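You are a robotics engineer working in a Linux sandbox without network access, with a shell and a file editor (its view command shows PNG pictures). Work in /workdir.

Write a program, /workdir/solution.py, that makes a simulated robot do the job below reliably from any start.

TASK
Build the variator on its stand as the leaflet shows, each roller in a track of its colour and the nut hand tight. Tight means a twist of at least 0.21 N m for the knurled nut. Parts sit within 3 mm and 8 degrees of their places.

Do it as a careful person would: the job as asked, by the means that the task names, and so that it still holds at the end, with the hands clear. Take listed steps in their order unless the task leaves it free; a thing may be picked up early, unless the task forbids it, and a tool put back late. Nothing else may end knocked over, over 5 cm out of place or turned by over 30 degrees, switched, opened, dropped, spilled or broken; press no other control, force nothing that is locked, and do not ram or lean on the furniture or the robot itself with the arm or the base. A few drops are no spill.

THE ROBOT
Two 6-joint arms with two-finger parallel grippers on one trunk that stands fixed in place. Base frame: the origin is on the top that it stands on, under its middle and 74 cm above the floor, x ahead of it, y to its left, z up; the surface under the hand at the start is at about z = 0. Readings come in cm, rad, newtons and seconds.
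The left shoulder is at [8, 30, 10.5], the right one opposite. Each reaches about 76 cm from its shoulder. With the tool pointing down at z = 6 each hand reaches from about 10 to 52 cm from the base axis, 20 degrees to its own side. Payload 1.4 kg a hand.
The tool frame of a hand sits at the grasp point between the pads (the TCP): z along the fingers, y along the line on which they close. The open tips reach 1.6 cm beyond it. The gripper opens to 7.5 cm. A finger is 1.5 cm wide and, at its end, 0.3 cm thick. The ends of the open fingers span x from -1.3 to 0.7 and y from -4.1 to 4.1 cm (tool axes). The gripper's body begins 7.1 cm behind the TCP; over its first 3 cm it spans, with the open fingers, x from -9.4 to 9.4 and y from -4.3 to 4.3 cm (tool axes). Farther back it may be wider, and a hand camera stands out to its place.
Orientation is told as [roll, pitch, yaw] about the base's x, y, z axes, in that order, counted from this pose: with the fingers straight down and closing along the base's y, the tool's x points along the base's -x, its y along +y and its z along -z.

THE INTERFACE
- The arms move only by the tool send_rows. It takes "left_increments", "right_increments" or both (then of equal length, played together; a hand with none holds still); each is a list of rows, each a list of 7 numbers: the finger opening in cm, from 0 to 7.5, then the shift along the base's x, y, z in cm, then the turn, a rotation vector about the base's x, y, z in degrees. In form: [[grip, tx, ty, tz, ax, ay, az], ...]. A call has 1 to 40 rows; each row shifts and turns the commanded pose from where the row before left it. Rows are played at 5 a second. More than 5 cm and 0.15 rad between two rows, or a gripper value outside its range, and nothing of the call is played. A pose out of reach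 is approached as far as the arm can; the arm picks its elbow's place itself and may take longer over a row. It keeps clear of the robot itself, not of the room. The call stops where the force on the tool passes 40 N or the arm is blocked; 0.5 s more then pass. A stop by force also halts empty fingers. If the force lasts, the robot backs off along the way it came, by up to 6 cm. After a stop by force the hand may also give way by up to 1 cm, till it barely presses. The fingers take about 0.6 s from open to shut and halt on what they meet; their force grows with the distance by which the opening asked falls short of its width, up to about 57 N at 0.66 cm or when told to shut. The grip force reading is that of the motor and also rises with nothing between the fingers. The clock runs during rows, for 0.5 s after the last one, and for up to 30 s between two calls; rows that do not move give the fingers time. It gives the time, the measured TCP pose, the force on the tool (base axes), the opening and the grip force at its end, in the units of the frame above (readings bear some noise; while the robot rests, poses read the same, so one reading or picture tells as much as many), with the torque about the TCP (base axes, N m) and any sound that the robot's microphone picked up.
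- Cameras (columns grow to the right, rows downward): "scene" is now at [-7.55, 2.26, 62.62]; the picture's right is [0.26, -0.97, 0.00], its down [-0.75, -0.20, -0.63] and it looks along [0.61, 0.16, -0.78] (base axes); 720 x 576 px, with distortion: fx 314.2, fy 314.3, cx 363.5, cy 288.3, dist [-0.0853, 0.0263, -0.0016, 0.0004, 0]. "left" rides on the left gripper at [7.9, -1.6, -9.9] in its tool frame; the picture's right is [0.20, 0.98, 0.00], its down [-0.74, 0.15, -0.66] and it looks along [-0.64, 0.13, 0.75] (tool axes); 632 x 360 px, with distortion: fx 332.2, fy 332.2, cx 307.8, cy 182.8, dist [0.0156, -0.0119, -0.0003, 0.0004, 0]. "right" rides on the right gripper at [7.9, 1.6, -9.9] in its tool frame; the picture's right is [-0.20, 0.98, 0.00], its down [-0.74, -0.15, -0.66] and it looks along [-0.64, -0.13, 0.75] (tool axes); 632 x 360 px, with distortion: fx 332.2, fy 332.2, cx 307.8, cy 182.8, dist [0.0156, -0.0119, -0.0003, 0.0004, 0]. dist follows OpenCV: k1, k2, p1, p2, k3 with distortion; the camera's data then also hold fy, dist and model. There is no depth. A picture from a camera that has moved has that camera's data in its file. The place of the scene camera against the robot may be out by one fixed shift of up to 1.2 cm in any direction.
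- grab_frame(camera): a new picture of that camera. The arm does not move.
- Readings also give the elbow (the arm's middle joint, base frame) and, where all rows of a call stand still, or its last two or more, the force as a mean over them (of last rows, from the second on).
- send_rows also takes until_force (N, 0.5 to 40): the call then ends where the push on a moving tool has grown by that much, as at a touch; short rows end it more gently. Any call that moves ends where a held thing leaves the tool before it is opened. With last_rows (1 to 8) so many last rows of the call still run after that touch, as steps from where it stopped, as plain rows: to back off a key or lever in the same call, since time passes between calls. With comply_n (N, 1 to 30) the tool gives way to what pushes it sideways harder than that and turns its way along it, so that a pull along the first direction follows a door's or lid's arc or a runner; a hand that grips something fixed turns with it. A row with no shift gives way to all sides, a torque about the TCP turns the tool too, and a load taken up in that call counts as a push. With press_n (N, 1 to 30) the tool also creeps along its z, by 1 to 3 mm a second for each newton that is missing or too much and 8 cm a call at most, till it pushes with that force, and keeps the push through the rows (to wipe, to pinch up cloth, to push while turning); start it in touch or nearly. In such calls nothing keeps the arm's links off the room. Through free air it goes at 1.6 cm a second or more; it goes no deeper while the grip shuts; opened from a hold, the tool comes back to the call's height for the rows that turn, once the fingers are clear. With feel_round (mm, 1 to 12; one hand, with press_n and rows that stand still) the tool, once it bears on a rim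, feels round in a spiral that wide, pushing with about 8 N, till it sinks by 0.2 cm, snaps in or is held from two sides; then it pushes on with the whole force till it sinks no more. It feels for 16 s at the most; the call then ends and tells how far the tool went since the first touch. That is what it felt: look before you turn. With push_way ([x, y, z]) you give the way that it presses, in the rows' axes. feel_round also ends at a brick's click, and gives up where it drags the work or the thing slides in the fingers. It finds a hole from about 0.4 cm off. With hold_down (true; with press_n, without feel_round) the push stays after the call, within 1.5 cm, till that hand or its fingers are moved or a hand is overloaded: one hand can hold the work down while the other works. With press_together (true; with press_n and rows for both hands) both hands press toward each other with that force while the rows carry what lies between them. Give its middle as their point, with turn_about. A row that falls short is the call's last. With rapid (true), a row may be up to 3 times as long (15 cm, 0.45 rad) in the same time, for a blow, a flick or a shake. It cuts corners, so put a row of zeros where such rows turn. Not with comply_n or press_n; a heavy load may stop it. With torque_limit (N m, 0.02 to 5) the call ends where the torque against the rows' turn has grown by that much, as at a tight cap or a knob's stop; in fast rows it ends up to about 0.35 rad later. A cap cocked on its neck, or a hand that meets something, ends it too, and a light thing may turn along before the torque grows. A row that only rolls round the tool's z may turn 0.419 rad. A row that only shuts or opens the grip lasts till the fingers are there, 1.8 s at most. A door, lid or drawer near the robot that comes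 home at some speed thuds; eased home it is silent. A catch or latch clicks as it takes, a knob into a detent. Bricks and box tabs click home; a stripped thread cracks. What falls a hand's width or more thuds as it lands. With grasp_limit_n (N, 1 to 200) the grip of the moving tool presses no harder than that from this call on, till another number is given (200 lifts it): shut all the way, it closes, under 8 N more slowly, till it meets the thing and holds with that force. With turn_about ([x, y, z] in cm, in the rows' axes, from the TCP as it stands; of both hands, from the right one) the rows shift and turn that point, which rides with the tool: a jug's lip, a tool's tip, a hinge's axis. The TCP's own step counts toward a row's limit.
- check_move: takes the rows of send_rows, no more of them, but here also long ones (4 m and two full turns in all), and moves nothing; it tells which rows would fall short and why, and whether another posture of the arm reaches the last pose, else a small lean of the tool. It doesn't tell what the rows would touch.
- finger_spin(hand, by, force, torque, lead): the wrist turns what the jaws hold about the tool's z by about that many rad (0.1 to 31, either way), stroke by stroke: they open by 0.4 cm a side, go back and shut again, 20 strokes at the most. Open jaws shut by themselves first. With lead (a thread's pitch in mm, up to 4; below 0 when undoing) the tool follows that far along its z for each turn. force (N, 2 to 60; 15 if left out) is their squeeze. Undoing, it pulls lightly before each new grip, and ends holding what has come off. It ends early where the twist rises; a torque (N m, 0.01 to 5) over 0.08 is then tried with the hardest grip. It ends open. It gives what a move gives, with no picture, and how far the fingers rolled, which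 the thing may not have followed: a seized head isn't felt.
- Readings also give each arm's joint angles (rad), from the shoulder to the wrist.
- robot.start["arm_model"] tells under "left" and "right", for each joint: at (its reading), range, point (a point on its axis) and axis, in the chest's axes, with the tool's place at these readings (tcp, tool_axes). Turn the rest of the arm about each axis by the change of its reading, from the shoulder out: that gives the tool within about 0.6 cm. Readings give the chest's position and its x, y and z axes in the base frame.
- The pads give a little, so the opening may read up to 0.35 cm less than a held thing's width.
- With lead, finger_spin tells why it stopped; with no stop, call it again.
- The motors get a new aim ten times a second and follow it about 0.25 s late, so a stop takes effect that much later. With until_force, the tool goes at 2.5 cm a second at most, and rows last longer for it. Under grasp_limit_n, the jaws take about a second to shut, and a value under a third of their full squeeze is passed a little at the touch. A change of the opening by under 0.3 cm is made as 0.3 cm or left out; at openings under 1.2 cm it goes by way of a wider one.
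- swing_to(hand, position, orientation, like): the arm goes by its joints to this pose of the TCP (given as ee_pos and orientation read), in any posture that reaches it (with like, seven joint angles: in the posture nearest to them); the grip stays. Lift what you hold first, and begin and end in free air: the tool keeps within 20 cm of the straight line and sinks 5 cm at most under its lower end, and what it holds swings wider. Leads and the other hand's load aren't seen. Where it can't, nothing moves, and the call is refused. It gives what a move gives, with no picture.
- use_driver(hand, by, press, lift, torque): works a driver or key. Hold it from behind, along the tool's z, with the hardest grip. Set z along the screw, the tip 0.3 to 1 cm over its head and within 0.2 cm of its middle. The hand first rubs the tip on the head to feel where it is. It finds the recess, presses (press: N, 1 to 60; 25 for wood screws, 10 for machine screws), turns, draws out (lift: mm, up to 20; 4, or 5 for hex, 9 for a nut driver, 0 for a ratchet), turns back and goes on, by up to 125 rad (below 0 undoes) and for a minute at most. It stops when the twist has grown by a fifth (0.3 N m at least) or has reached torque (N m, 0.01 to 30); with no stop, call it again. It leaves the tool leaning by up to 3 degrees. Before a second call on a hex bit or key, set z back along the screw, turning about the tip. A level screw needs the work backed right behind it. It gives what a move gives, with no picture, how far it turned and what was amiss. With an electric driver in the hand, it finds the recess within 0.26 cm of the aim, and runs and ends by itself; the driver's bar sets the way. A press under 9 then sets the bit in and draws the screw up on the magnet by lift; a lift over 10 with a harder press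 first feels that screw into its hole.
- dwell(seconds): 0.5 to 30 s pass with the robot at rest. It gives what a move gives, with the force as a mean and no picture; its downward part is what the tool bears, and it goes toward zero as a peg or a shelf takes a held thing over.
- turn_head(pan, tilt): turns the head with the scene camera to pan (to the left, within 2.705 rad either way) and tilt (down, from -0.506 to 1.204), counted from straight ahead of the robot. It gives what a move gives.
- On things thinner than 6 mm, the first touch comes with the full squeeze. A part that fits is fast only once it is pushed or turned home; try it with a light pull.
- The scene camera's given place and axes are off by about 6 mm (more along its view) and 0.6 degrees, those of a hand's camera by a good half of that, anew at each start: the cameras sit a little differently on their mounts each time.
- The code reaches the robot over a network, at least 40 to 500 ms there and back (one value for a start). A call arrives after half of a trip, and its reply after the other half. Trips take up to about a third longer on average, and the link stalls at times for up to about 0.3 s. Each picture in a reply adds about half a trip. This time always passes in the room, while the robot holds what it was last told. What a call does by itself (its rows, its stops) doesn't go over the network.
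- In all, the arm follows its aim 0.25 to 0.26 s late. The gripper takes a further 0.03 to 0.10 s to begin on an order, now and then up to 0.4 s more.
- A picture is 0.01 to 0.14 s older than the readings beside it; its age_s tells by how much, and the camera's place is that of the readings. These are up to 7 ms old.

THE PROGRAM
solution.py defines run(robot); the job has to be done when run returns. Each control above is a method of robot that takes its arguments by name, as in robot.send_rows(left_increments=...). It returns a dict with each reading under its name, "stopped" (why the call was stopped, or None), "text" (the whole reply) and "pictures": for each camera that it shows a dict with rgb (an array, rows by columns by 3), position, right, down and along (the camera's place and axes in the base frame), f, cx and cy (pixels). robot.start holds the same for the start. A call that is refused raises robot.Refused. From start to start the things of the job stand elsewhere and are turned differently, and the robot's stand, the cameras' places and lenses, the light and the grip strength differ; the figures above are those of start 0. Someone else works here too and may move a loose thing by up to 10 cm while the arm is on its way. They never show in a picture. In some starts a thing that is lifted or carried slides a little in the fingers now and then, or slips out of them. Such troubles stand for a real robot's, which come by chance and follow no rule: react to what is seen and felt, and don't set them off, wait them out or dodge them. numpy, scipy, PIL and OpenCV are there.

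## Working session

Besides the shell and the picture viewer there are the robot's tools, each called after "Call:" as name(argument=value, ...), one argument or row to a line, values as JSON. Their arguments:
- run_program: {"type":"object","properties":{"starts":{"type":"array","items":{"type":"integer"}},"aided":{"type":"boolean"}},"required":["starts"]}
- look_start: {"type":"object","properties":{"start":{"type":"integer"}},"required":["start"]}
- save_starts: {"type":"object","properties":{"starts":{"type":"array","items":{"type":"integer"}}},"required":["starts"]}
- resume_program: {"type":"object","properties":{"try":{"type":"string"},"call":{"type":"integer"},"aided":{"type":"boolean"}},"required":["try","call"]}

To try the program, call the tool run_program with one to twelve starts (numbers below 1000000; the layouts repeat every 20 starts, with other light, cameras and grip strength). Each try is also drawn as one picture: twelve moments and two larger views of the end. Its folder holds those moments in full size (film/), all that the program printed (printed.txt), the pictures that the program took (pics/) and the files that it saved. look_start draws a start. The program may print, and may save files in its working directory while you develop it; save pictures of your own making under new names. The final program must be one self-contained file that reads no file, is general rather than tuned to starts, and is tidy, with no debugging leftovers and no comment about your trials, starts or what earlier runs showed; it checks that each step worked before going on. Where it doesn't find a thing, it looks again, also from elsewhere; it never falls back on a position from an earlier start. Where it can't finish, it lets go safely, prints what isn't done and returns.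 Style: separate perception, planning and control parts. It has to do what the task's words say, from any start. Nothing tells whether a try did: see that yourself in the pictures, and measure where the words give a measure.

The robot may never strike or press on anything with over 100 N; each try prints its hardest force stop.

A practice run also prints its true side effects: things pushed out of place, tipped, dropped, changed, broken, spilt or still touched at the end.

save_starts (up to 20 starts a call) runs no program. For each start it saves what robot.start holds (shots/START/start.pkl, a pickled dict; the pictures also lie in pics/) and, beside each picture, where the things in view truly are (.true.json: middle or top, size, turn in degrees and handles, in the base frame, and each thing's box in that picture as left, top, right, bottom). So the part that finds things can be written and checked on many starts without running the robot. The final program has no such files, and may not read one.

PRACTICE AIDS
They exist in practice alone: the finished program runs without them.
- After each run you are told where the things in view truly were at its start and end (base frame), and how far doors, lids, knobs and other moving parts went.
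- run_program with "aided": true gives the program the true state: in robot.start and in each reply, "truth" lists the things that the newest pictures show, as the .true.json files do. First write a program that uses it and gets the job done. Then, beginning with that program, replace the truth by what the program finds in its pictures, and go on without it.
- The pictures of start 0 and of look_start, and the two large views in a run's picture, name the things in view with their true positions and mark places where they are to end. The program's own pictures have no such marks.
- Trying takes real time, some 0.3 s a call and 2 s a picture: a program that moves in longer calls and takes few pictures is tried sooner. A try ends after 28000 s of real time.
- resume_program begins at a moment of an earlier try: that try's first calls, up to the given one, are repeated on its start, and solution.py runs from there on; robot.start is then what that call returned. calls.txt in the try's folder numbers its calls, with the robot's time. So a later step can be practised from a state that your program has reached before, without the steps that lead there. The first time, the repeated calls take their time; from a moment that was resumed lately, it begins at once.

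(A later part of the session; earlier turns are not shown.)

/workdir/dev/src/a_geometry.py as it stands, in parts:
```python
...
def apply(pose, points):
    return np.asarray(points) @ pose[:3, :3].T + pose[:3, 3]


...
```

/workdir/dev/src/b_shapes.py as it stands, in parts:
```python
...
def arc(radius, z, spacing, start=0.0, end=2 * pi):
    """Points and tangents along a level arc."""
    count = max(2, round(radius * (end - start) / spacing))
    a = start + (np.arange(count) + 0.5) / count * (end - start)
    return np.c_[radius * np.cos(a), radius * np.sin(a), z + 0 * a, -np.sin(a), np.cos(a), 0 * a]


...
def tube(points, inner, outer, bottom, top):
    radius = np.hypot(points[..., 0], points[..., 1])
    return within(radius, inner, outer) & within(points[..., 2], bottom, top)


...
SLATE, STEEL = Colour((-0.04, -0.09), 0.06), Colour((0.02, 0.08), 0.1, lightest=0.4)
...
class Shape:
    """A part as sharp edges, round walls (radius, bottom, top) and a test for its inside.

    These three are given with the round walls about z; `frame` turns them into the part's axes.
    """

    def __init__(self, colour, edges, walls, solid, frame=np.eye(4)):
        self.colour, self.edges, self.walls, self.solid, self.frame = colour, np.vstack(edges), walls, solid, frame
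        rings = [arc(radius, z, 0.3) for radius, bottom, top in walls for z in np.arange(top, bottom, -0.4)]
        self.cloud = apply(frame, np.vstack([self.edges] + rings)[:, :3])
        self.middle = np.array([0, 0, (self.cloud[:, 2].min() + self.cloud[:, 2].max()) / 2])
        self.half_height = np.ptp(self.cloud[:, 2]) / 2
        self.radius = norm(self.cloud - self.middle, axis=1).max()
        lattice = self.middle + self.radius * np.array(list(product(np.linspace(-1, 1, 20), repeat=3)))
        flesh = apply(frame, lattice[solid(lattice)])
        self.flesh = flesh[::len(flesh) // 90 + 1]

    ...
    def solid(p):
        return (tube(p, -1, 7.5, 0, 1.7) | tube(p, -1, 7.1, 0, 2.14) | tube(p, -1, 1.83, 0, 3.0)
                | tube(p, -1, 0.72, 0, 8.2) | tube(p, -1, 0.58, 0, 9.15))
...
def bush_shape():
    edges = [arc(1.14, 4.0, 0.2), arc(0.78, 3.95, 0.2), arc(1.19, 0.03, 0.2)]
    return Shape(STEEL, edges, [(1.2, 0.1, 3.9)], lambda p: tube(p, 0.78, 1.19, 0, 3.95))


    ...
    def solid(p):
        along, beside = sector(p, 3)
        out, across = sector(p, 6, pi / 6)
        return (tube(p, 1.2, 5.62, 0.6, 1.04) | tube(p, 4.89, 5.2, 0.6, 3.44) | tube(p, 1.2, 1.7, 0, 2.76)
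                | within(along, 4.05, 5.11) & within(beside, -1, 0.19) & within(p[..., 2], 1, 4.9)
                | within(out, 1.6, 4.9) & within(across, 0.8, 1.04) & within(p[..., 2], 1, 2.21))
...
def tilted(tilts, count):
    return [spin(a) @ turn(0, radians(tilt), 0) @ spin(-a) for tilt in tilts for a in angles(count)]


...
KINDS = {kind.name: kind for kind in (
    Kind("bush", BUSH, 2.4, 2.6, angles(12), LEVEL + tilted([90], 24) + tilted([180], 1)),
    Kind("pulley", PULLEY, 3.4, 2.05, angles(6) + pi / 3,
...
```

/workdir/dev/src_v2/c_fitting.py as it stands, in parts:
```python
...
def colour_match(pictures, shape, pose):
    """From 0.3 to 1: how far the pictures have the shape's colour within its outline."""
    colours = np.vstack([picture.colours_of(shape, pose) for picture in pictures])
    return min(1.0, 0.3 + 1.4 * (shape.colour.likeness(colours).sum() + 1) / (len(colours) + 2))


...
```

```bash
cd /workdir/dev; cat src/h_arm.py src/j_job.py
```

```text
# ======================================================================================
# Control: one arm
# ======================================================================================

FRICTION = np.array([2.2, 3.6, 4.2, 2.8, 2.4, 2.4]) * 1e-3  # how far each joint trails its command


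class Arm:
    """Moves a hand to true poses, making up for the joints' errors and friction."""

    def __init__(self, robot, side):
        self.robot, self.side = robot, side
        self.model = ArmModel(robot.start, side)
        self._read(robot.start)
        self._restart()
        self.order = OPEN  # the opening that the fingers are told
        self.load = None
        first = Picture(robot.start["pictures"][side])
        first.gripper = Gripper(self.width)
        self.read_mount = inv(self.read_pose) @ first.pose
        self.mount = sight_fingers([first], self.read_mount)

    def _read(self, reply):
        rotation = Rotation.from_euler("xyz", reply[f"{self.side}_orientation"]).as_matrix()
        self.read_pose = pose_of(rotation, reply[f"{self.side}_ee_pos"]) @ DOWN
        guess = np.array(reply[f"{self.side}_joint angles"])[MOVING]
        self.joints = self.model.solve(self.read_pose, guess, self.model.read_poses)[0][0]
        self.width = reply[f"{self.side}_grip_width"]
        self.reply = reply

    def _restart(self):
        """Takes the command to be where the hand is, as it is after a stop or a move of the robot's own."""
        self.wanted, self.command = self.joints.copy(), self.joints.copy()
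        self.way = np.zeros(6)  # the side of its friction on which each joint is driven

    @property
    def pose(self):
        return self.model.true_poses(self.joints)[0]

    @property
    def aim(self):
        """The pose that the hand is driven to."""
        return self.model.true_poses(self.wanted)[0]

    def look(self):
        """A picture from the hand's camera, at its true pose."""
        picture = Picture(self.robot.grab_frame(camera=self.side)["pictures"][self.side])
        picture.read_pose, picture.read_mount = picture.pose, inv(self.read_pose) @ picture.pose
        picture.gripper = Gripper(self.width)
        self.place_picture(picture)
        return picture

    def place_picture(self, picture):
        picture.joints = self.model.solve(picture.read_pose @ inv(self.read_mount), self.joints,
                                          self.model.read_poses)[0][0]
        picture.tool = self.model.true_poses(picture.joints)[0]
        picture.pose = picture.tool @ self.mount
        picture.screens = {picture.gripper: picture.tool}

    def play(self, path, hold=1, free=True, **options):
        """Drives the joints through the rows of `path`. `free` says that the hand ends out of touch."""
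        slack = self.command - self.wanted - FRICTION * self.way
        commands = [self.command]
        for joints in path:
            change = joints - self.wanted
            self.way = np.where(np.abs(change) > 3e-4, np.sign(change), self.way)
            self.wanted = joints
            commands.append(joints + slack + FRICTION * self.way)
        poses = self.model.read_poses(np.array(commands + commands[-1:] * hold))
        steps = [step_between(a, b) for a, b in zip(poses, poses[1:])]
        rows = [[float(self.order), *step[:3].tolist(), *np.degrees(step[3:]).tolist()] for step in steps]
        self.command = commands[-1]
        for first in range(0, len(rows), 40):
            try:
                self._read(self.robot.send_rows(**{f"{self.side}_increments": rows[first:first + 40]}, **options))
                stopped = self.reply["stopped"]
            except self.robot.Refused as refusal:
                stopped = str(refusal)
            if stopped:
                self._restart()
                raise Setback(f"the {self.side} arm stopped: {stopped}")
        if free:
            self.wanted = self.joints.copy()

    def follow(self, poses, **options):
        joints, room = self.model.solve(poses)
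        if room.min() < -0.03:
            raise Setback(f"the {self.side} arm cannot reach that far")
        self.play(joints, **options)

    def line(self, goal, pace=0.6, **options):
        """A straight move at `pace` cm a row."""
        start = self.aim
        step = step_between(start, goal, FINGERTIP)
        count = int(max(norm(step[:3]) / pace, norm(step[3:]) / 0.08)) + 1
        self.follow([moved(start, step * (k + 1) / count, FINGERTIP) for k in range(count)], **options)

    def miss(self, goal):
        return step_between(goal, self.pose, FINGERTIP)

    def settle(self, goal, tolerance, tries):
        """Corrects until the fingertips read within `tolerance` of the goal across, and thrice that in height."""
        for _ in range(tries):
            miss = self.miss(goal)
            if norm(miss[:3] * [1, 1, 1 / 3]) < tolerance and norm(miss[3:]) < radians(0.6):
                break
            self.line(goal, 0.4)

    def lower(self, goal):
        """Goes straight down till it presses lightly on something; returns how far over `goal` it is then."""
        height = self.miss(goal)[2]
        while height > -0.45:
            height = max(height - 1.2, -0.45)
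            self.line(shift(0, 0, height) @ goal, 0.2, free=False)
            note('    lower', height, self.miss(goal) * DEG, self.reply[self.side + '_ft_force'])  # DEBUG
            if self.miss(goal)[2] > height + 0.6:
                break
        return self.miss(goal)[2]

    def fingers(self, opening, force=200):
        self.order = opening
        self.play([], hold=2, free=False, grasp_limit_n=force)

    def holds(self):
        return self.load is not None and -0.6 < self.width - self.load.width < 0.4

    def rise(self):
        rows = climb(self.model, self.wanted, self.width, self.load)
        if len(rows) > 1:
            self.play([row for a, b in zip(rows, rows[1:]) for row in sweep(self.model, a, b)])

    def let_go(self):
        """Stops pressing, opens a little and rises."""
        self.line(self.pose, hold=0, free=False)
        self.fingers(min(self.width + 0.7, OPEN))
        self.load = None
        self.rise()

    def twist(self, poses, torque):
        """Follows the poses unless the twist against them grows by `torque`; says whether it did."""
        try:
            self.follow(poses, free=False, torque_limit=torque)
        except Setback:
            if "torque" not in str(self.reply["stopped"]):
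                raise
            return True
        return False


# ======================================================================================
# Control: handling the parts
# ======================================================================================

HOVER = 1.8  # the hand looks at a part from this far over its grip
NUDGES = 0.1 * np.array([(0, 0), (0, 0), (1, 0), (-1, 0), (0, 1), (0, -1), (2, 0), (-2, 0)])  # ahead and to the left
LIGHT_GRIP = 12  # N: enough to run the nut down
TIGHTEN, PROOF = 0.38, 0.25  # N m: the nut is tightened with the first and must not give under the second


class Handler:
    """Takes parts, sets them down and puts them in their seats."""

    def __init__(self, cell, lookout):
        self.cell, self.lookout = cell, lookout

    def take(self, arm, kind, pose, plan):
        """Grips the part that lies at `pose` and lifts it clear."""
        closing = (pose @ plan.grip)[:3, 1]
        up = unit(UP - closing[2] * closing)
        arm.order = plan.width + 1.4
        self.cell.go(arm, shift(HOVER * up) @ pose @ plan.grip)
        picture = self.cell.look(arm)
        fit = sight_again(picture, kind.shape, pose, spread(0.4, 0.12, 1.5, 4), 0.8)
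        note('  hover', fit.score, step_between(pose, fit.pose, kind.shape.middle) * DEG, show=(picture, [(kind.shape, fit.pose)]))  # DEBUG
        if fit.score < 0.3:
            raise Setback(f"the {kind.name} is not where it was")
        goal = fit.pose @ plan.grip
        arm.order = plan.width + 1.0
        arm.line(shift(up) @ goal)
        arm.settle(shift(up) @ goal, 0.1, 2)
        arm.line(goal, 0.3, free=False)
        note('  at grip', arm.miss(goal) * DEG)  # DEBUG
        arm.fingers(SHUT)
        arm.load = Load(kind, centred(inv(arm.pose) @ fit.pose, inv(plan.grip), kind.shape.middle), plan.width)
        note('  shut', arm.width, arm.miss(goal) * DEG)  # DEBUG
        if arm.holds():
            arm.line(shift(HOVER * up) @ goal, 0.5)
        if not arm.holds():
            raise Setback(f"the fingers missed the {kind.name}")
        self._sight_load(arm)

    def _sight_load(self, arm):
        """Looks how the part lies between the fingers; returns the picture."""
        picture, shape = self.cell.look(arm), arm.load.kind.shape
        fit = sight_held(picture, shape, arm.load.pose)
        note('  held', fit.score, show=(picture, [(shape, picture.tool @ fit.pose)]))  # DEBUG
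        arm.load.pose = fit.pose
        picture.screens[shape] = picture.tool @ fit.pose
        return picture

    def _aim(self, arm, seat, reach):
        """Looks at the held part and at the assembly; returns the tool pose that seats the part."""
        self.lookout.register(self._sight_load(arm), reach)
        return self.cell.stand @ seat @ inv(arm.load.pose)

    def insert(self, arm, step, seat):
        """Lowers the held part into its seat, trying a little to each side if it catches."""
        cell, over = self.cell, shift(0, 0, step.entry + 0.35)
        cell.go(arm, cell.stand @ seat @ inv(arm.load.pose), over=True)
        goal = self._aim(arm, seat, 1.5)
        if cell.around().crowding(shift(0, 0, 0.1) @ goal, Gripper(arm.width)) == np.inf:
            raise Setback(f"the {step.kind.name} has slid too far in the fingers")
        cell.go(arm, over @ goal)
        for nudge in NUDGES:
            goal = self._aim(arm, seat, 0.4)
            goal = shift(apply(spin(heading(-goal[:3, 0])), np.r_[nudge, 0])) @ goal
            arm.settle(over @ goal, 0.04, 6)
            note('    settled', nudge, arm.miss(over @ goal) * DEG)  # DEBUG
            if arm.lower(goal) < step.slack:
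                return
            arm.line(over @ goal, 0.4)
        raise Setback(f"the {step.kind.name} does not go in")

    def set_down(self, arm, goal):
        """Puts the held part down at `goal` on the table."""
        tool = goal @ inv(arm.load.pose)
        self.cell.go(arm, shift(0, 0, 1.2) @ tool)
        arm.lower(tool)
        arm.let_go()

    def start_thread(self, arm):
        """Gives the nut, which the hand holds on the shaft's end, its first turn under a light push."""
        start, arm.load = shift(0, 0, -0.35) @ arm.pose, None
        arm.twist([screwed(start, self.cell.stand, a) for a in np.linspace(0.1, FIRST_TURN, 10)], 0.2)

    def tighten(self, step):
        """Runs the nut down the thread with a light grip, then tightens it and tries it."""
        cell, seat = self.cell, step.seats[0]
        side, stroke = plan_stroke(cell.models, cell.stand @ seat, step.entry, cell.around())
        arm, height = cell.arms[side], step.entry
        note('  stroke', side, len(stroke), np.degrees(np.arccos(-stroke[0][2, 2])))  # DEBUG
        stroke = inv(cell.stand) @ stroke
        arm.order = step.kind.width + 1.1
        cell.go(arm, shift(0, 0, height) @ cell.stand @ stroke[0])
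        drops = [shift(0, 0, -drop) for drop in np.linspace(0, 0.15, len(stroke))]
        for count in range(int(12 * 2 * pi / (0.11 * len(stroke)))):
            if count % 4 == 0:
                height = self.lookout.nut_height(arm, seat, height)
            if self._stroke(arm, shift(0, 0, height) @ cell.stand @ drops @ stroke, LIGHT_GRIP, 0.15) is not None:
                break
        if self.lookout.nut_height(arm, seat, 0.1) > 0.3:
            raise Setback("the nut does not run down the thread")
        slow = [screwed(cell.stand @ stroke[0], cell.stand, a) for a in np.arange(38) * 0.012]
        for _ in range(8):
            if self._stroke(arm, slow, 200, TIGHTEN) is not None:
                gave = self._stroke(arm, slow, 200, PROOF)
                note('  proof', gave)  # DEBUG
                if gave is not None and gave < radians(3):
                    arm.rise()
                    return
        raise Setback("the nut does not come tight")

    @staticmethod
    def _stroke(arm, poses, grip, torque):
        """Grips the nut, turns it through the poses, opens and goes back.

        Returns the angle at which the twist reached `torque`, or None if it did not.
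        """
        opening, width = arm.order, KINDS["nut"].width
        arm.line(poses[0])
        arm.fingers(SHUT, grip)
        if abs(arm.width - width) > 0.5:
            raise Setback("the fingers missed the nut")
        start = arm.pose
        met = arm.twist(poses[1:], torque)
        angle = abs(step_between(start, arm.pose)[5])
        note('    stroke', met, np.degrees(angle), arm.miss(poses[-1])[:3], arm.reply[arm.side + '_torque'])  # DEBUG
        arm.fingers(opening)
        reached = np.argmin([norm(arm.miss(pose)[3:]) for pose in poses])
        arm.follow(poses[reached::-1], hold=0)
        return angle if met else None

    def free_hands(self):
        """Sets down what a hand still holds, and lifts the hands clear."""
        cell = self.cell
        for arm in cell.arms.values():
            if arm.holds():
                arm.rise()
                load = arm.load
                plan = plan_setting_down(cell.models, load.kind, [(arm.side, inv(load.pose), load.width, 0.0)],
                                         cell.spots(load.kind), cell.around())
                if not plan:
                    raise Trouble(f"there is no room to set the {load.kind.name} down")
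                self.set_down(arm, plan.goal)
            elif arm.order == SHUT:
                arm.let_go()


# ======================================================================================
# The job
# ======================================================================================

ATTEMPTS = 8


class Job:
    def __init__(self, robot):
        self.cell = Cell(robot)
        self.lookout = Lookout(self.cell)
        self.handler = Handler(self.cell, self.lookout)
        self.wanted = {name: 3 if kind.shape in (*ROLLERS, SLIDE) else 1 for name, kind in KINDS.items()}

    def prepare(self):
        """Finds the stand and calibrates both arms on it."""
        todo = list(self.cell.arms.values())
        for _ in range(4):
            try:
                self.lookout.find_stand()
                while todo:
                    self.lookout.calibrate(todo[-1])
                    todo.pop()
                return
            except Setback as setback:
                print(f"Again: {setback}.")
        raise Trouble("the arms cannot be calibrated on the stand")

    def attempt(self, step, again):
        """One go at one part. Returns its pose in the stand's frame once it is seen in a seat."""
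        cell, kind = self.cell, step.kind
        self.handler.free_hands()
        self.lookout.survey(self.wanted)
        pose = self.lookout.find(step, again)
        there = inv(cell.stand) @ pose
        if kind.shape is NUT and norm(there[:3, 3] - step.seats[0][:3, 3] - 0.5 * UP) < 0.9 and tilt_of(there) < 0.1:
            seat = step.seats[0]
        elif step.seat_of(there) is not None:
            return there
        elif (seat := self.carry(step, pose)) is None:
            return None
        if kind.shape is NUT:
            self.handler.tighten(step)
        return self.lookout.confirm(step, seat)

    def carry(self, step, pose):
        """Brings the part from `pose` to a seat, which is returned, or else to a spot where it lies better."""
        cell, kind = self.cell, step.kind
        planner = Planner(cell.models, kind, [cell.stand @ seat for seat in step.seats], step.entry + 0.35,
                          cell.around(but=apply(pose, kind.shape.middle)))
        plan = planner.direct(pose) or planner.staged(pose, cell.spots(kind))
        if not plan:
            raise Setback(f"no hand can take the {kind.name} as it lies")
        arm = cell.arms[plan.side]
        note('plan', kind.name, plan.side, plan.seat, plan.cost, 'lean', np.degrees(np.arccos(-(np.array([pose, plan.goal]) @ plan.grip)[:, 2, 2])), plan.goal[:3, 3], arm.model.solve(np.array([pose, plan.goal]) @ plan.grip)[0].ravel())  # DEBUG
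        self.handler.take(arm, kind, pose, plan)
        if plan.seat is None:
            self.handler.set_down(arm, plan.goal)
            return None
        self.handler.insert(arm, step, step.seats[plan.seat])
        if kind.shape is NUT:
            self.handler.start_thread(arm)
        arm.let_go()
        return step.seats[plan.seat]

    def fit_one(self, step):
        again = False
        for _ in range(ATTEMPTS):
            try:
                pose = self.attempt(step, again)
            except Setback as setback:
                print(f"Again: {setback}.")
                note('SETBACK', setback)  # DEBUG
                pose, again = None, True
            if pose is not None:
                seat = step.seat_of(pose)
                step.fill(seat)
                pose = seat @ spin(heading((inv(seat) @ pose)[:3, 0]))
                self.cell.assembly = Assembly(self.cell.assembly.pieces + [(step.kind.shape, pose)])
                self.wanted[step.kind.name] -= 1
                return pose
        raise Trouble(f"the {step.kind.name} could not be fitted")

    def run(self):
        self.prepare()
        bush, pulley = first_steps(heading(self.cell.stand[:3, 3] - self.cell.models["right"].base))
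        self.fit_one(bush)
        for step in later_steps(self.fit_one(pulley)):
            while step.places:
                self.fit_one(step)

    def withdraw(self):
        """Empties the hands and takes them out of the way."""
        for _ in range(3):
            try:
                self.handler.free_hands()
                for arm in self.cell.arms.values():
                    self.cell.park(arm)
                return
            except (Setback, Trouble) as reason:
                print(f"While withdrawing: {reason}.")


def run(robot):
    job = Job(robot)
    try:
        job.run()
        print("The variator is built.")
    except Trouble as trouble:
        missing = ", ".join(f"{count} x {name}" for name, count in job.wanted.items() if count)
        print(f"Not done: {trouble}. Still to be fitted: {missing}.")
    job.withdraw()
```

```bash
cd /workdir/dev; cat src/f_armmodel.py src/g_planning.py
```

```text
# ======================================================================================
# Planning: the arm's kinematics and their calibration
# ======================================================================================

DOWN = pose_of(np.diag([-1.0, 1.0, -1.0]))  # the tool pointing down, its camera on the -x side
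MOVING = [0, 1, 3, 4, 5, 6]  # of the seven joint readings


class ArmModel:
    """Turns joint readings into tool poses, both as the robot reads them and as they truly are."""

    # Errors: joint zeros (6), sag of the joints under load (6), the base (5), the hand (6).
    USUAL = np.r_[np.zeros(9), radians([0.6, 0.6]), np.zeros(12)]
    DOUBT = np.r_[radians([1.2] + [2.3] * 5), radians([0.01] + [0.5] * 4 + [0.1]),
                  [1.2, 1.2, 0.3], radians([0.8, 0.8]), [0.07] * 3, radians([0.25] * 3)]

    def __init__(self, start, side):
        model, chest = start["arm_model"][side], np.array(start["chest position"])
        self.axes = np.array(model["axis"], float)[MOVING]
        self.axes /= norm(self.axes, axis=1)[:, None]
        self.points = np.array(model["point"])[MOVING] + chest
        self.zero, self.limits = np.array(model["at"])[MOVING], np.array(model["range"])[MOVING]
        self.home = pose_of(Rotation.from_matrix(np.transpose(model["tool_axes"])).as_matrix(), model["tcp"] + chest)
        self.base = self.points[0] * [1, 1, 0]
        self.errors = self.USUAL.copy()

    def _chain(self, joints):
        """The tool poses, and each joint's axis and a point on it, for rows of joint angles."""
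        total = np.tile(np.eye(4), (len(joints), 1, 1))
        axes, points = [], []
        for axis, point, angle in zip(self.axes, self.points, (joints - self.zero).T):
            axes.append(total[:, :3, :3] @ axis)
            points.append(total[:, :3, :3] @ point + total[:, :3, 3])
            link = np.tile(np.eye(4), (len(joints), 1, 1))
            link[:, :3, :3] = Rotation.from_rotvec(angle[:, None] * axis).as_matrix()
            link[:, :3, 3] = point - link[:, :3, :3] @ point
            total = total @ link
        return total @ self.home, np.stack(axes, 1), np.stack(points, 1)

    def read_poses(self, joints):
        return self._chain(np.atleast_2d(joints))[0]

    def true_poses(self, joints):
        joints, errors = np.atleast_2d(joints), self.errors
        poses, axes, points = self._chain(joints)
        weight = poses[:, :3, 3] - 12 * poses[:, :3, 2]
        load = (np.cross(weight[:, None] - points, -UP) * axes).sum(-1) / 30
        base = moved(np.eye(4), np.r_[errors[12:17], 0], self.base)
        return base @ self._chain(joints + errors[:6] + errors[6:12] * load)[0] @ moved(np.eye(4), errors[17:])

    def solve(self, goals, guess=None, poses_of=None):
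        """Joint readings for these true poses, and how far (rad) each stays within the arm's limits."""
        goals, poses_of = np.reshape(goals, (-1, 4, 4)), poses_of or self.true_poses
        joints = self._guess(goals) if guess is None else np.tile(guess, (len(goals), 1))
        todo = np.arange(len(goals))
        for _ in range(16):
            poses = poses_of(joints[todo])
            rotation = Rotation.from_matrix(goals[todo, :3, :3] @ poses[:, :3, :3].transpose(0, 2, 1))
            miss = np.c_[goals[todo, :3, 3] - poses[:, :3, 3], rotation.as_rotvec()]
            off = norm(miss, axis=1) > 3e-4
            todo, miss = todo[off], miss[off]
            if not len(todo):
                break
            poses, axes, points = self._chain(joints[todo])
            rows = np.concatenate([np.cross(axes, poses[:, None, :3, 3] - points), axes], -1)
            step = np.linalg.solve(rows @ rows.transpose(0, 2, 1) + 1e-6 * np.eye(6), rows @ miss[..., None])[..., 0]
            joints[todo] += step / np.maximum(1, np.abs(step).max(1, keepdims=True) / 0.5)
        room = np.minimum(joints - self.limits[:, 0], self.limits[:, 1] - joints).min(1)
        room = np.minimum(room, joints[:, 2] - 0.45)
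        room[todo] = -1
        return joints, room

    def _guess(self, goals):
        wrists = goals[:, :3, 3] - 16.6 * goals[:, :3, 2] - 4.4 * goals[:, :3, 0] - self.base
        joints = np.tile([0, 0.2, 1.8, 1.2, pi / 2, 0], (len(goals), 1))
        joints[:, 0] = heading(wrists.T) * np.sign(self.axes[0, 2])
        change = self.read_poses(joints)[:, :3, :3].transpose(0, 2, 1) @ goals[:, :3, :3]
        roll = np.arctan2(change[:, 1, 0] - change[:, 0, 1], change[:, 0, 0] + change[:, 1, 1])
        joints[:, 5] = roll * np.sign(self.axes[5] @ self.home[:3, 2])
        return joints

    def calibrate(self, joints, seen, stand):
        """Fits the errors so that the stand, seen at these poses in the tool frame, is upright at `stand`.

        Returns how far each view still disagrees, as a multiple of its usual scatter.
        """
        def misses(scaled):
            self.errors = self.USUAL + scaled * self.DOUBT
            stands = self.true_poses(joints) @ seen
            return np.c_[((stands @ np.r_[STAND.middle, 1])[:, :3] - apply(stand, STAND.middle)) / 0.06,
                         stands[:, :2, 2] / radians(0.25)]
        scaled = (self.errors - self.USUAL) / self.DOUBT
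        scaled = least_squares(lambda x: np.r_[np.arcsinh(misses(x)).ravel(), x], scaled).x
        return np.abs(misses(scaled)).max(1)


# ======================================================================================
# Planning: viewpoints and routes
# ======================================================================================

SHUT, OPEN = 0.0, 7.5
CRUISE = 10.4  # the hand and what it carries pass over the shaft at this height
ROOM = 0.04  # the joints keep this far from their limits
BOW = np.array([0, -1, 0.7, 0, 0, 0])  # the joints' way up and toward the robot
POSTS = np.vstack([arc(radius, z, 1.5)[:, :3] + [x, y, 0]  # the head's post and the arms' feet
                   for x, y, radius, top in ((-2.5, 0, 3, 40), (6, 30, 6, 14), (6, -30, 6, 14))
                   for z in range(0, top, 2)])


def clearance(pose, gripper, points):
    near = apply(inv(pose), points)
    return gripper.clearance(near[norm(near + 7 * UP, axis=1) < 17])


@dataclass
class Surroundings:
    """Points on what the hand must keep clear of: known exactly, or only roughly from afar."""
    exact: np.ndarray
    rough: np.ndarray

    def gap(self, pose, gripper):
        return min(clearance(pose, gripper, self.exact), clearance(pose, gripper, self.rough))

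    def crowding(self, pose, gripper):
        """What it costs that things are near the hand at this pose; infinite if it does not fit there."""
        gap = clearance(shift(0, 0, 0.25) @ pose, gripper, self.exact)
        if gap < 0.05:
            return np.inf
        return 2 * max(0.0, 0.8 - gap) + 0.6 * max(0.0, 2 - clearance(pose, gripper, self.rough)) ** 2


def lowest(poses, opening, load=None):
    """The height of the lowest point of the hand and its load at each pose."""
    points = Gripper(opening).corners
    if load:
        points = np.vstack([points, apply(load.pose, np.vstack([load.kind.shape.cloud, np.zeros(3)]))])
    poses = np.reshape(poses, (-1, 4, 4))
    return (poses[:, 2, :3] @ points.T).min(1) + poses[:, 2, 3]


def viewpoint(model, target, sight, around, height=CRUISE - 0.6, roll=0.0, lean=0.1, sway=0.0):
    """A tool pose that has `target` at `sight` in the tool frame, or farther off so as to stay above `height`."""
    way = spin(heading(target - model.base))
    poses = np.array([shift(target) @ way @ turn(sway, 0, 0) @ turn(0, -lean - more, 0) @ spin(roll) @ DOWN
                      @ shift(-np.array(sight) - back * UP)
                      for more in radians([*range(0, 46, 5), -7, -14, -21]) for back in range(8)])
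    gripper = Gripper(OPEN)
    for pose in poses[(model.solve(poses)[1] > ROOM) & (lowest(poses, OPEN) > height)]:
        if around.gap(pose, gripper) > 1.2:
            return pose
    return None


def climb(model, joints, opening, load):
    """Joint rows that lift the hand and its load to the cruising height, leaning outward where the wrist needs it."""
    pose = model.true_poses(joints)[0]
    outward = unit(np.cross(pose[:3, 3] - model.base, UP))
    rows, lean, rise = [joints], 0.0, 0.0
    while (missing := CRUISE - lowest(model.true_poses(rows[-1]), opening, load)[0]) > 0.2 and rise < 25:
        rise += min(missing, 1.6)
        leans = lean + radians(np.arange(0, 12, 1.5))
        found, room = model.solve([moved(pose, np.r_[0, 0, rise, a * outward], FINGERTIP) for a in leans], rows[-1])
        best = np.minimum(room, ROOM).argmax()
        rows.append(found[best])
        lean = leans[best]
    return rows


def sweep(model, start, end, bow=0.0):
    """Joint rows from `start` to `end`, eased at both ends and short enough to be played."""
    count = 3 if bow else 1
    while True:
        ease = np.linspace(0, 1, count + 1)[:, None]
        ease = ease - 0.08 * np.sin(2 * pi * ease)
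        rows = start + (end - start) * ease + bow * BOW * np.sin(pi * ease)
        poses = model.read_poses(rows)
        steps = np.array([step_between(a, b) for a, b in zip(poses, poses[1:])])
        excess = max(norm(steps[:, :3], axis=1).max() / 3.5, norm(steps[:, 3:], axis=1).max() / 0.125)
        if excess <= 1:
            return list(rows[1:])
        count = max(count + 1, int(count * excess))


def route(model, start, end, opening, load, around):
    """Joint rows from `start` straight up, over everything, and straight down to `end`."""
    up, down = (climb(model, joints, opening, load) for joints in (start, end))
    gripper, overs = Gripper(opening), []
    for bow in (0, 0.03, 0.06, 0.1, 0.16, 0.24, 0.35):
        over = sweep(model, up[-1], down[-1], bow)
        poses = model.true_poses(np.array([up[-1]] + over))
        gaps = [around.gap(pose, gripper) for pose in poses]
        short = max(CRUISE - 0.35 - lowest(poses, opening, load).min(), min(2, gaps[0], gaps[-1]) - 0.4 - min(gaps))
        overs.append((short, over))
        if short <= 0:
            break

    def rows_through(stops):
        return [row for a, b in zip(stops, stops[1:]) for row in sweep(model, a, b)]
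    return rows_through(up) + min(overs, key=lambda over: over[0])[1] + rows_through(down[::-1])


# ======================================================================================
# Planning: grips, and where to take the part with them
# ======================================================================================

LEANS = radians([-10, 0, 8, 15, 22, 29, 36])
WIDE_LEANS = radians(np.linspace(-33, 37, 29))  # as far as the gripper can lean over the table
TIPS_BACK = radians(31)  # a part that is let go with less tilt than this settles upright
FIRST_TURN = 1.0  # the nut is turned this far onto its thread before the fingers first open


@dataclass
class Load:
    """A part between the fingers, with its pose in the tool frame."""
    kind: Kind
    pose: np.ndarray
    width: float


@dataclass
class Transfer:
    """One hand takes a part with the tool at `grip` (in the part's frame) and brings it to `goal`."""
    side: str
    grip: np.ndarray
    width: float
    goal: np.ndarray
    cost: float
    seat: int = None  # which of the seats the goal is; None for a spot on the table


def holding(tip, way, lean):
    """The tool pose with its fingertips at `tip`, heading `way` and leaning about the closing line."""
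    return shift(tip) @ spin(way) @ turn(0, -lean, 0) @ DOWN @ shift(-FINGERTIP)


def upright_grips(kind):
    """Tool poses on the upright part, in its frame, and what each costs."""
    ways = list(product(kind.headings, LEANS[1:4] if kind.shape is NUT else LEANS))
    poses = [holding((kind.floor + 0.57 * abs(np.sin(lean))) * UP, way, lean) for way, lean in ways]
    return np.array(poses), np.array([((lean - 0.25) / 0.45) ** 2 for _, lean in ways])


def righting_grips(kind, pose):
    """Tool poses in the frame of a part that has fallen over, each with the width that the fingers meet."""
    x, y, z = pose[:3, :3].T
    if kind.shape is SLIDE:
        lines = [(heading(line), width) for line, width in ((x, 1.2), (y, kind.width)) if abs(line[2]) < 0.45]
    elif kind.shape in ROLLERS:
        lines = [(a, 2.0) for a in angles(6, pi)]
    else:
        lines = [(heading(z) + pi / 2, kind.width)]
    pinch, ground = apply(pose, kind.shape.middle + 0.2 * UP), apply(pose, kind.shape.cloud)[:, 2].min()
    grips = []
    for (line, width), side, lean in product(lines, (-1, 1), WIDE_LEANS[::2]):
        tool = holding(pinch, line + side * pi / 2, lean)
        depth = min((lowest(tool, width)[0] - ground - 0.15) / np.cos(lean), 0.45)
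        grips.append((inv(pose) @ tool @ shift(0, 0, depth), width))
    return grips


def strain(model, poses, rise):
    """What it costs to take each pose and to go `rise` straight up from it; infinite if out of reach."""
    shape = np.shape(poses)[:-2]
    joints, room = model.solve(poses)
    room = np.minimum(room, model.solve(shift(0, 0, rise) @ np.reshape(poses, (-1, 4, 4)))[1])
    cost = 0.06 / np.maximum(room, ROOM) + 0.25 * joints[:, 5] ** 2 + 2 * (joints[:, 4] - pi / 2) ** 2
    return np.where(room > ROOM, cost, np.inf).reshape(shape)


def taking_cost(model, kind, pose, grips):
    """What it costs to take the part at `pose` with each grip; infinite if the hand would meet the table."""
    tools = pose @ grips
    ground = apply(pose, kind.shape.cloud)[:, 2].min()
    clear = (-tools[:, 2, 2] > np.cos(radians(41))) & (lowest(tools, kind.width) > ground + 0.05)
    return np.where(clear, strain(model, tools, 1.8), np.inf)


def cheapest(costs, extra):
    """The index and cost of the cheapest entry once the slow `extra(*index)`, never below 0, is added."""
    best, least = None, np.inf
    for flat in np.argsort(costs, axis=None):
        index = np.unravel_index(flat, costs.shape)
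        if costs[index] >= least:
            break
        if (cost := costs[index] + extra(*index)) < least:
            best, least = index, cost
    return best, least


def resting(shape, pose, spot):
    """The part, turned as in `pose`, with its middle over the spot and touching it."""
    return shift(spot - [*apply(pose, shape.middle)[:2], apply(pose, shape.cloud)[:, 2].min()]) @ pose


def setting_down(kind, grip):
    """The part's attitude, as upright as this grip allows over the table, and the tilt that is left."""
    poses = [holding(np.zeros(3), 0, lean) @ inv(grip) for lean in WIDE_LEANS]
    tilts = np.array([tilt_of(upright(kind, pose)) for pose in poses])
    best = ((tilts / 0.2) ** 2 + (WIDE_LEANS / 0.8) ** 2).argmin()
    return poses[best], tilts[best]


def spread_out(spots, stand, count=10):
    """A few of the spots, those near the stand first, and none near another."""
    chosen = []
    for spot in sorted(spots, key=lambda spot: norm(spot - stand[:3, 3])):
        if len(chosen) < count and all(norm(spot - other) > 7 for other in chosen):
            chosen.append(spot)
    return chosen


def plan_setting_down(models, kind, grips, spots, around, onward=lambda pose: 0.0):
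    """The best transfer to a spot, of `grips` (side, grip, width, cost); `onward` is the cost from there on."""
    plans = []
    for side, grip, width, cost in grips:
        attitude, tilt = setting_down(kind, grip)
        cost += (tilt / 0.3) ** 2 if tilt < TIPS_BACK else 8 + 3 * tilt
        goals = np.array([resting(kind.shape, spin(a) @ attitude, spot) for spot in spots for a in angles(12)])
        costs = cost + strain(models[side], goals @ grip, 1.8)
        plans += [Transfer(side, grip, width, goal, cost) for goal, cost in zip(goals, costs) if cost < np.inf]

    def extra(i):
        plan = plans[i]
        cost = around.crowding(plan.goal @ plan.grip, Gripper(plan.width + 0.5))
        rest = upright(kind, plan.goal)
        if cost < np.inf and tilt_of(rest) < TIPS_BACK:
            cost += onward(levelled(rest, kind.shape.middle))
        return cost
    index, _ = cheapest(np.array([plan.cost for plan in plans]), extra)
    return index and plans[index[0]]


def plan_stroke(models, nut, rise, around):
    """The arm and the tool poses of the longest clockwise stroke that can be given to the nut, seated at `nut`."""
    kind, gripper, strokes = KINDS["nut"], Gripper(KINDS["nut"].width + 1.0), []
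    for (side, model), lean in product(models.items(), LEANS[1:5]):
        tip = apply(nut, (kind.floor + 0.57 * np.sin(lean)) * UP)
        ways = heading(nut[:3, 3] - model.base) - np.arange(-2, 2, 0.11)
        poses = np.array([holding(tip, way, lean) for way in ways])
        able = np.isfinite(strain(model, poses, rise)) & [clearance(pose, gripper, around.rough) > 1.5 for pose in poses]
        for run in np.split(np.arange(len(ways)), np.flatnonzero(np.diff(able)) + 1):
            spare = max(len(run) - 25, 0) // 2
            if able[run[0]] and len(run) > 6:
                strokes.append((min(len(run), 25) - 12 * lean, side, poses[run[spare:len(run) - spare]]))
    if not strokes:
        raise Trouble("no hand can turn the nut")
    return max(strokes, key=lambda stroke: stroke[0])[1:]


def screwed(pose, nut, angle):
    """The pose turned clockwise about the nut's axis."""
    return nut @ spin(-angle) @ inv(nut) @ pose


class Planner:
    """Finds how to bring a part to one of its `seats`, which it enters from `rise` above."""

    def __init__(self, models, kind, seats, rise, around):
        self.models, self.kind, self.seats, self.around = models, kind, np.array(seats), around
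        self.endings = {side: self._endings(model, rise) for side, model in models.items()}

    def _endings(self, model, rise):
        """The grips that this arm can bring to a seat, each with the best seat and its cost."""
        grips, costs = upright_grips(self.kind)
        table = costs[:, None] + strain(model, self.seats[None] @ grips[:, None], rise)
        if self.kind.shape is NUT:
            table += strain(model, self.seats[None] @ spin(-FIRST_TURN) @ grips[:, None], 0)
        gripper = Gripper(self.kind.width + 0.3)
        best = [cheapest(row, lambda seat: self.around.crowding(self.seats[seat] @ grip, gripper))
                for grip, row in zip(grips, table)]
        return [(grip, index[0], cost) for grip, (index, cost) in zip(grips, best) if index]

    def direct(self, pose):
        """The best transfer from `pose` straight to a seat, or None."""
        plans, gripper = [], Gripper(self.kind.width + 1.0)
        for side, endings in self.endings.items():
            if endings:
                grips, seats, costs = map(np.array, zip(*endings))
                index, cost = cheapest(costs + taking_cost(self.models[side], self.kind, pose, grips),
                                       lambda i: self.around.crowding(pose @ grips[i], gripper))
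                if index:
                    plans.append(Transfer(side, grips[index], self.kind.width, self.seats[seats[index]], cost,
                                          seats[index]))
        return min(plans, key=lambda plan: plan.cost, default=None)

    def staged(self, pose, spots):
        """The best transfer from `pose` to a spot where the part stands upright and can be seated from, or None."""
        kind = self.kind
        if tilt_of(pose) < TIPS_BACK:
            grips = [(grip, kind.width) for grip in upright_grips(kind)[0]]
        else:
            grips = righting_grips(kind, pose)
        takes = []
        for side, model in self.models.items():
            costs = taking_cost(model, kind, pose, np.reshape([grip for grip, _ in grips], (-1, 4, 4)))
            takes += [(side, grip, width, cost + self.around.crowding(pose @ grip, Gripper(width + 1.0)))
                      for (grip, width), cost in zip(grips, costs) if cost < np.inf]
        takes.sort(key=lambda take: take[3] + 10 * setting_down(kind, take[1])[1])
        known = {}

        def onward(rest):
            key = (*np.round(rest[:2, 3] / 3), round(heading(rest[:3, 0]) / 0.25) * (len(kind.headings) < 3))
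            if key not in known:
                plan = self.direct(rest)
                known[key] = 0.4 * plan.cost if plan else 20.0
            return known[key]
        return plan_setting_down(self.models, kind, takes[:8], spots, self.around, onward)


# ======================================================================================
# Planning: the steps of the leaflet
# ======================================================================================

@dataclass
class Step:
    """Parts of one kind go to their places, each of which is a list of equally good seats in the stand's frame."""
    kind: Kind
    places: list
    entry: float  # the height over its seat at which the part first meets something
    slack: float  # from this height it slides home by itself
    twist: float = radians(6)  # how far it may end turned about the upright

    @property
    def seats(self):
        return [seat for place in self.places for seat in place]

    def seat_of(self, pose):
        """The seat that a part with this pose in the stand's frame sits in, or None."""
        shape = self.kind.shape
        for seat in self.seats:
            off = step_between(seat, upright(self.kind, pose), shape.middle)
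            turned = 0 if shape in (BUSH, NUT) else abs(off[5])
            if norm(off[:3]) < 0.28 and norm(off[3:5]) < 0.16 / shape.radius and turned < self.twist:
                return seat
        return None

    def fill(self, seat):
        self.places = [place for place in self.places if not any(other is seat for other in place)]


ON_COLLAR = shift(0, 0, 3.0)
IN_TRACK = shift(2.9, 0, 2.22)  # this and the next two are in the pulley's frame
ON_BUSH = shift(0, 0, 2.6)
ON_RIB = shift(4.15, 0, 3.6)
ON_PLATE = shift(0, 0, 8.25)


def first_steps(way):
    """The bush, and the pulley with one of its ribs along `way`."""
    return [Step(KINDS["bush"], [[ON_COLLAR @ spin(a) for a in angles(12)]], 6.25, 4.0),
            Step(KINDS["pulley"], [[ON_COLLAR @ spin(way + a) for a in angles(6)]], 4.0, 1.5, pi / 6)]


def later_steps(pulley):
    """What goes into and onto the pulley."""
    def tracks(first):
        return [[pulley @ spin(first + a) @ IN_TRACK @ spin(b) for b in angles(2)] for a in angles(3)]
    return [Step(KINDS["red roller"], tracks(-pi / 6), 1.0, 0.4),
            Step(KINDS["blue roller"], tracks(pi / 6), 1.0, 0.4),
            Step(KINDS["ramp plate"], [[pulley @ spin(a) @ ON_BUSH for a in angles(3)]], 2.25, 0.7, radians(1.0)),
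            Step(KINDS["slide piece"], [[pulley @ spin(a) @ ON_RIB] for a in angles(3)], 1.3, 0.25),
            Step(KINDS["nut"], [[ON_PLATE @ spin(a) for a in angles(12)]], 1.05, 1.0)]
```

```bash
cd /workdir/dev; cat build.py replay.py lib.py; cat x_nut.py
```

```text
import glob,sys,re,os
src=''.join(open(f).read() for f in sorted(glob.glob('/workdir/dev/src/*.py')))
if sys.argv[1:]==['final']:
    src=''.join(l for l in src.splitlines(True) if not l.rstrip().endswith('# DEBUG'))
else:
    res=(sys.argv[1],int(sys.argv[2])) if len(sys.argv)>2 else None
    if os.environ.get('EXTRA'): src+='\n\n'+open('/workdir/dev/'+os.environ['EXTRA']).read()
    src+=open('/workdir/dev/harness.py').read()+f'\nRESUME = {res!r}\n'
open('/workdir/solution.py','w').write(src);compile(src,'solution.py','exec');print(len(src.splitlines()),'lines')
import sys
exec(open("/workdir/dev/lib.py").read())
exec(open('/workdir/dev/harness.py').read());OFFLINE=True
def replay(name,upto=None):
    past=pickle.load(open(glob.glob(f'/workdir/runs/{name}*/log.pkl')[0],'rb'))[:upto]
    try: _real_run(Logged(None,past))
    except EOFError as e: print(e)
def shows(idx,out='/workdir/tmp/m.png',cols=3,w=560,h=420,crop=True):
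    ims=[]
    for i in idx:
        tag,p,scr,items,pose=_SHOW[i];p.pose=pose
        p.screens=scr
        ims.append(fitto(overlay(p,items,crop=crop,text=f'{i} {tag}'),w,h))
    mont(ims,out,cols)
if __name__=='__main__':
    replay(sys.argv[1]);idx=eval('['+sys.argv[2]+']') if len(sys.argv)>2 else []
    if idx: shows(idx)
import glob,pickle,os,time
for _f in sorted(glob.glob('/workdir/dev/src/*.py')): exec(compile(open(_f).read(),_f,'exec'))
from mont import mont
np.set_printoptions(precision=2,suppress=True,linewidth=200)
def overlay(pic,items,scale=3,pad=14,gamma=.8,crop=True,text=''):
    im=cv2.resize((255*(pic.rgb[...,::-1]/255.)**gamma).astype(np.uint8),None,fx=scale,fy=scale,interpolation=cv2.INTER_CUBIC);al=[]
    for (shape,pose),c in zip(items,[(255,0,255),(0,255,0),(255,255,0),(0,255,255)]*4):
        uv=pic.edges_of(shape,pose)[1];al.append(uv)
        for p in uv: cv2.circle(im,tuple(int(x) for x in np.round(((p+.5)*scale-.5)*16)),int(6*scale),c,-1,cv2.LINE_AA,4)
    al=np.vstack(al) if al else []
    if crop and len(al):
        lo=(np.maximum(al.min(0)-pad,0)*scale).astype(int);hi=((al.max(0)+pad)*scale).astype(int);im=im[lo[1]:hi[1],lo[0]:hi[0]]
    im=im[::-1,::-1].copy();cv2.putText(im,text,(3,14),0,.5,(0,255,255),1,cv2.LINE_AA)
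    return im
def fitto(im,w,h):
    s=min(w/im.shape[1],h/im.shape[0]);return cv2.resize(im,None,fx=s,fy=s,interpolation=cv2.INTER_AREA)
def _run(self):
    self.prepare()
    self.fit_one(later_steps(ON_COLLAR)[-1])
Job.run = _run
ATTEMPTS = 1
```

```bash
cd /workdir/dev; cat harness.py; time python replay.py 013_start13 "28,29,30,35,40,45" > /workdir/tmp/replay.txt 2>&1; tail -3 /workdir/tmp/replay.txt
```

```text
# ---------------- development harness
import pickle, os, time, traceback, sys
np.set_printoptions(precision=2, suppress=True, linewidth=220)
DEG = np.array([1, 1, 1, 57.3, 57.3, 57.3])
_LOG = []; _SHOW = []; _NOTES = []


def note(*a, show=None):
    _NOTES.append(' '.join(str(x) for x in [f"[{len(_LOG) - 1}]", *[round(float(x), 2) if isinstance(x, (float, np.floating)) else x for x in a], *([f'#{len(_SHOW)}'] if show else [])]))
    if OFFLINE is True: print(_NOTES[-1])
    if show is not None:
        _SHOW.append((a[0], show[0], dict(show[0].screens), show[1], show[0].pose) if OFFLINE else None)


class Logged:
    def __init__(self, robot, past):
        self._r = robot; self._past = past; self.Refused = getattr(robot, 'Refused', RuntimeError)
        self.start = past[0] if past else robot.start
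        _LOG.append(self.start)

    def __getattr__(self, name):
        def call(**kw):
            k = len(_LOG)
            if k < len(self._past):
                n, _, r = self._past[k]
                if n != name: raise EOFError(f'replay differs at {k}: {n} vs {name}')
            elif self._r is None: raise EOFError('end of log')
            else: r = getattr(self._r, name)(**kw)
            _LOG.append((name, kw, r))
            if r.get('stopped'): note('   STOPPED', name, r['stopped'])
            extra = [x for x in r if not x.startswith(('left_', 'right_', 'chest', 'head pan', 'left joints', 'right joints')) and x not in ('stopped', 'text', 'time', 'pictures', 'truth', 'taken') and r[x]]
            if extra: note('   EXTRA', name, {x: r[x] for x in extra})
            if not OFFLINE and name == 'grab_frame': open('notes.txt', 'w').write('\n'.join(_NOTES) + '\n')
            return r
        return call


_real_run = run
OFFLINE = False


def run(robot):
    past = []
    if RESUME and robot.start.get('time', 1) != 0.0:
        past = pickle.load(open(f'/workdir/runs/{RESUME[0]}/log.pkl', 'rb'))[:RESUME[1] + 1]
    t = time.time(); c = time.process_time()
    try:
        _real_run(Logged(robot, past))
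    except Exception:
        traceback.print_exc(file=sys.stdout)
    finally:
        pickle.dump(_LOG, open('log.pkl', 'wb')); open('notes.txt', 'w').write('\n'.join(_NOTES) + '\n')
        print('real', round(time.time() - t), 'cpu', round(time.process_time() - c), 'calls', len(_LOG))
Again: the bush is not where it was.
[126] SETBACK the bush is not where it was
Not done: the bush could not be fitted. Still to be fitted: 1 x bush, 1 x pulley, 3 x red roller, 3 x blue roller, 1 x ramp plate, 3 x slide piece, 1 x nut.
real	1m14.184s
user	1m13.601s
sys	0m0.770s
```

View /workdir/tmp/m.png

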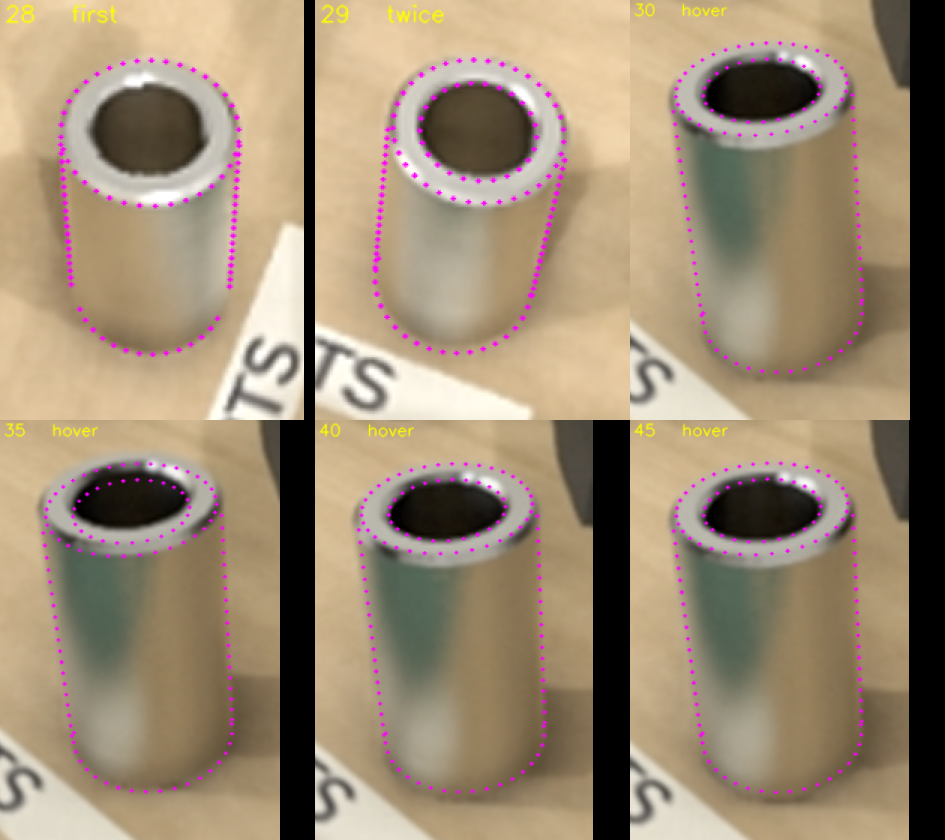

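```bash
cd /workdir/dev; python - <<'E'
import re
p='src/b_shapes.py';s=open(p).read()
s=s.replace('''    These three are given with the round walls about z; `frame` turns them into the part's axes.
    """

    def __init__(self, colour, edges, walls, solid, frame=np.eye(4)):''','''    These three are given with the round walls about z; `frame` turns them into the part's axes.
    The colour is looked for all over the part or, if its walls mirror what is around, at the points of `face`.
    """

    def __init__(self, colour, edges, walls, solid, frame=np.eye(4), face=None):''')
s=s.replace('''        flesh = apply(frame, lattice[solid(lattice)])
''','''        flesh = apply(frame, lattice[solid(lattice)] if face is None else face)
''')
s=s.replace('''    return Shape(STEEL, edges, [(1.2, 0.1, 3.9)], lambda p: tube(p, 0.78, 1.19, 0, 3.95))''','''    return Shape(STEEL, edges, [(1.2, 0.1, 3.9)], lambda p: tube(p, 0.78, 1.19, 0, 3.95),
                 face=arc(0.98, 4.0, 0.3)[:, :3])''')
s=s.replace("LEVEL + tilted([90], 24) + tilted([180], 1))","LEVEL + tilted([90], 24))")
open(p,'w').write(s)
p='harness.py';s=open(p).read()
s=s.replace('''*([f'#{len(_SHOW)}'] if show else [])]))''','''*([f'#{len(_SHOW)}', 'col %.2f' % colour_match([show[0]], *show[1][0])] if show and isinstance(show[1][0][0], Shape) else [])]))''')
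open(p,'w').write(s)
E
timeout 100 python replay.py 013_start13 2>&1 | grep -E "first|twice|hover|differs" | head; python build.py
```

```text
[37]   first bush 0.59 [23.65 18.03  2.9 ] 2.46 #28 col 1.00
[39]   twice bush 0.58 [23.67 17.99  2.83] 0.0 0.05 #29 col 1.00
[42]   hover 0.5 [ 0.47  0.4  -0.03 -0.59  0.03  0.  ] #30 col 1.00
replay differs at 44: grab_frame vs send_rows
1939 lines
```

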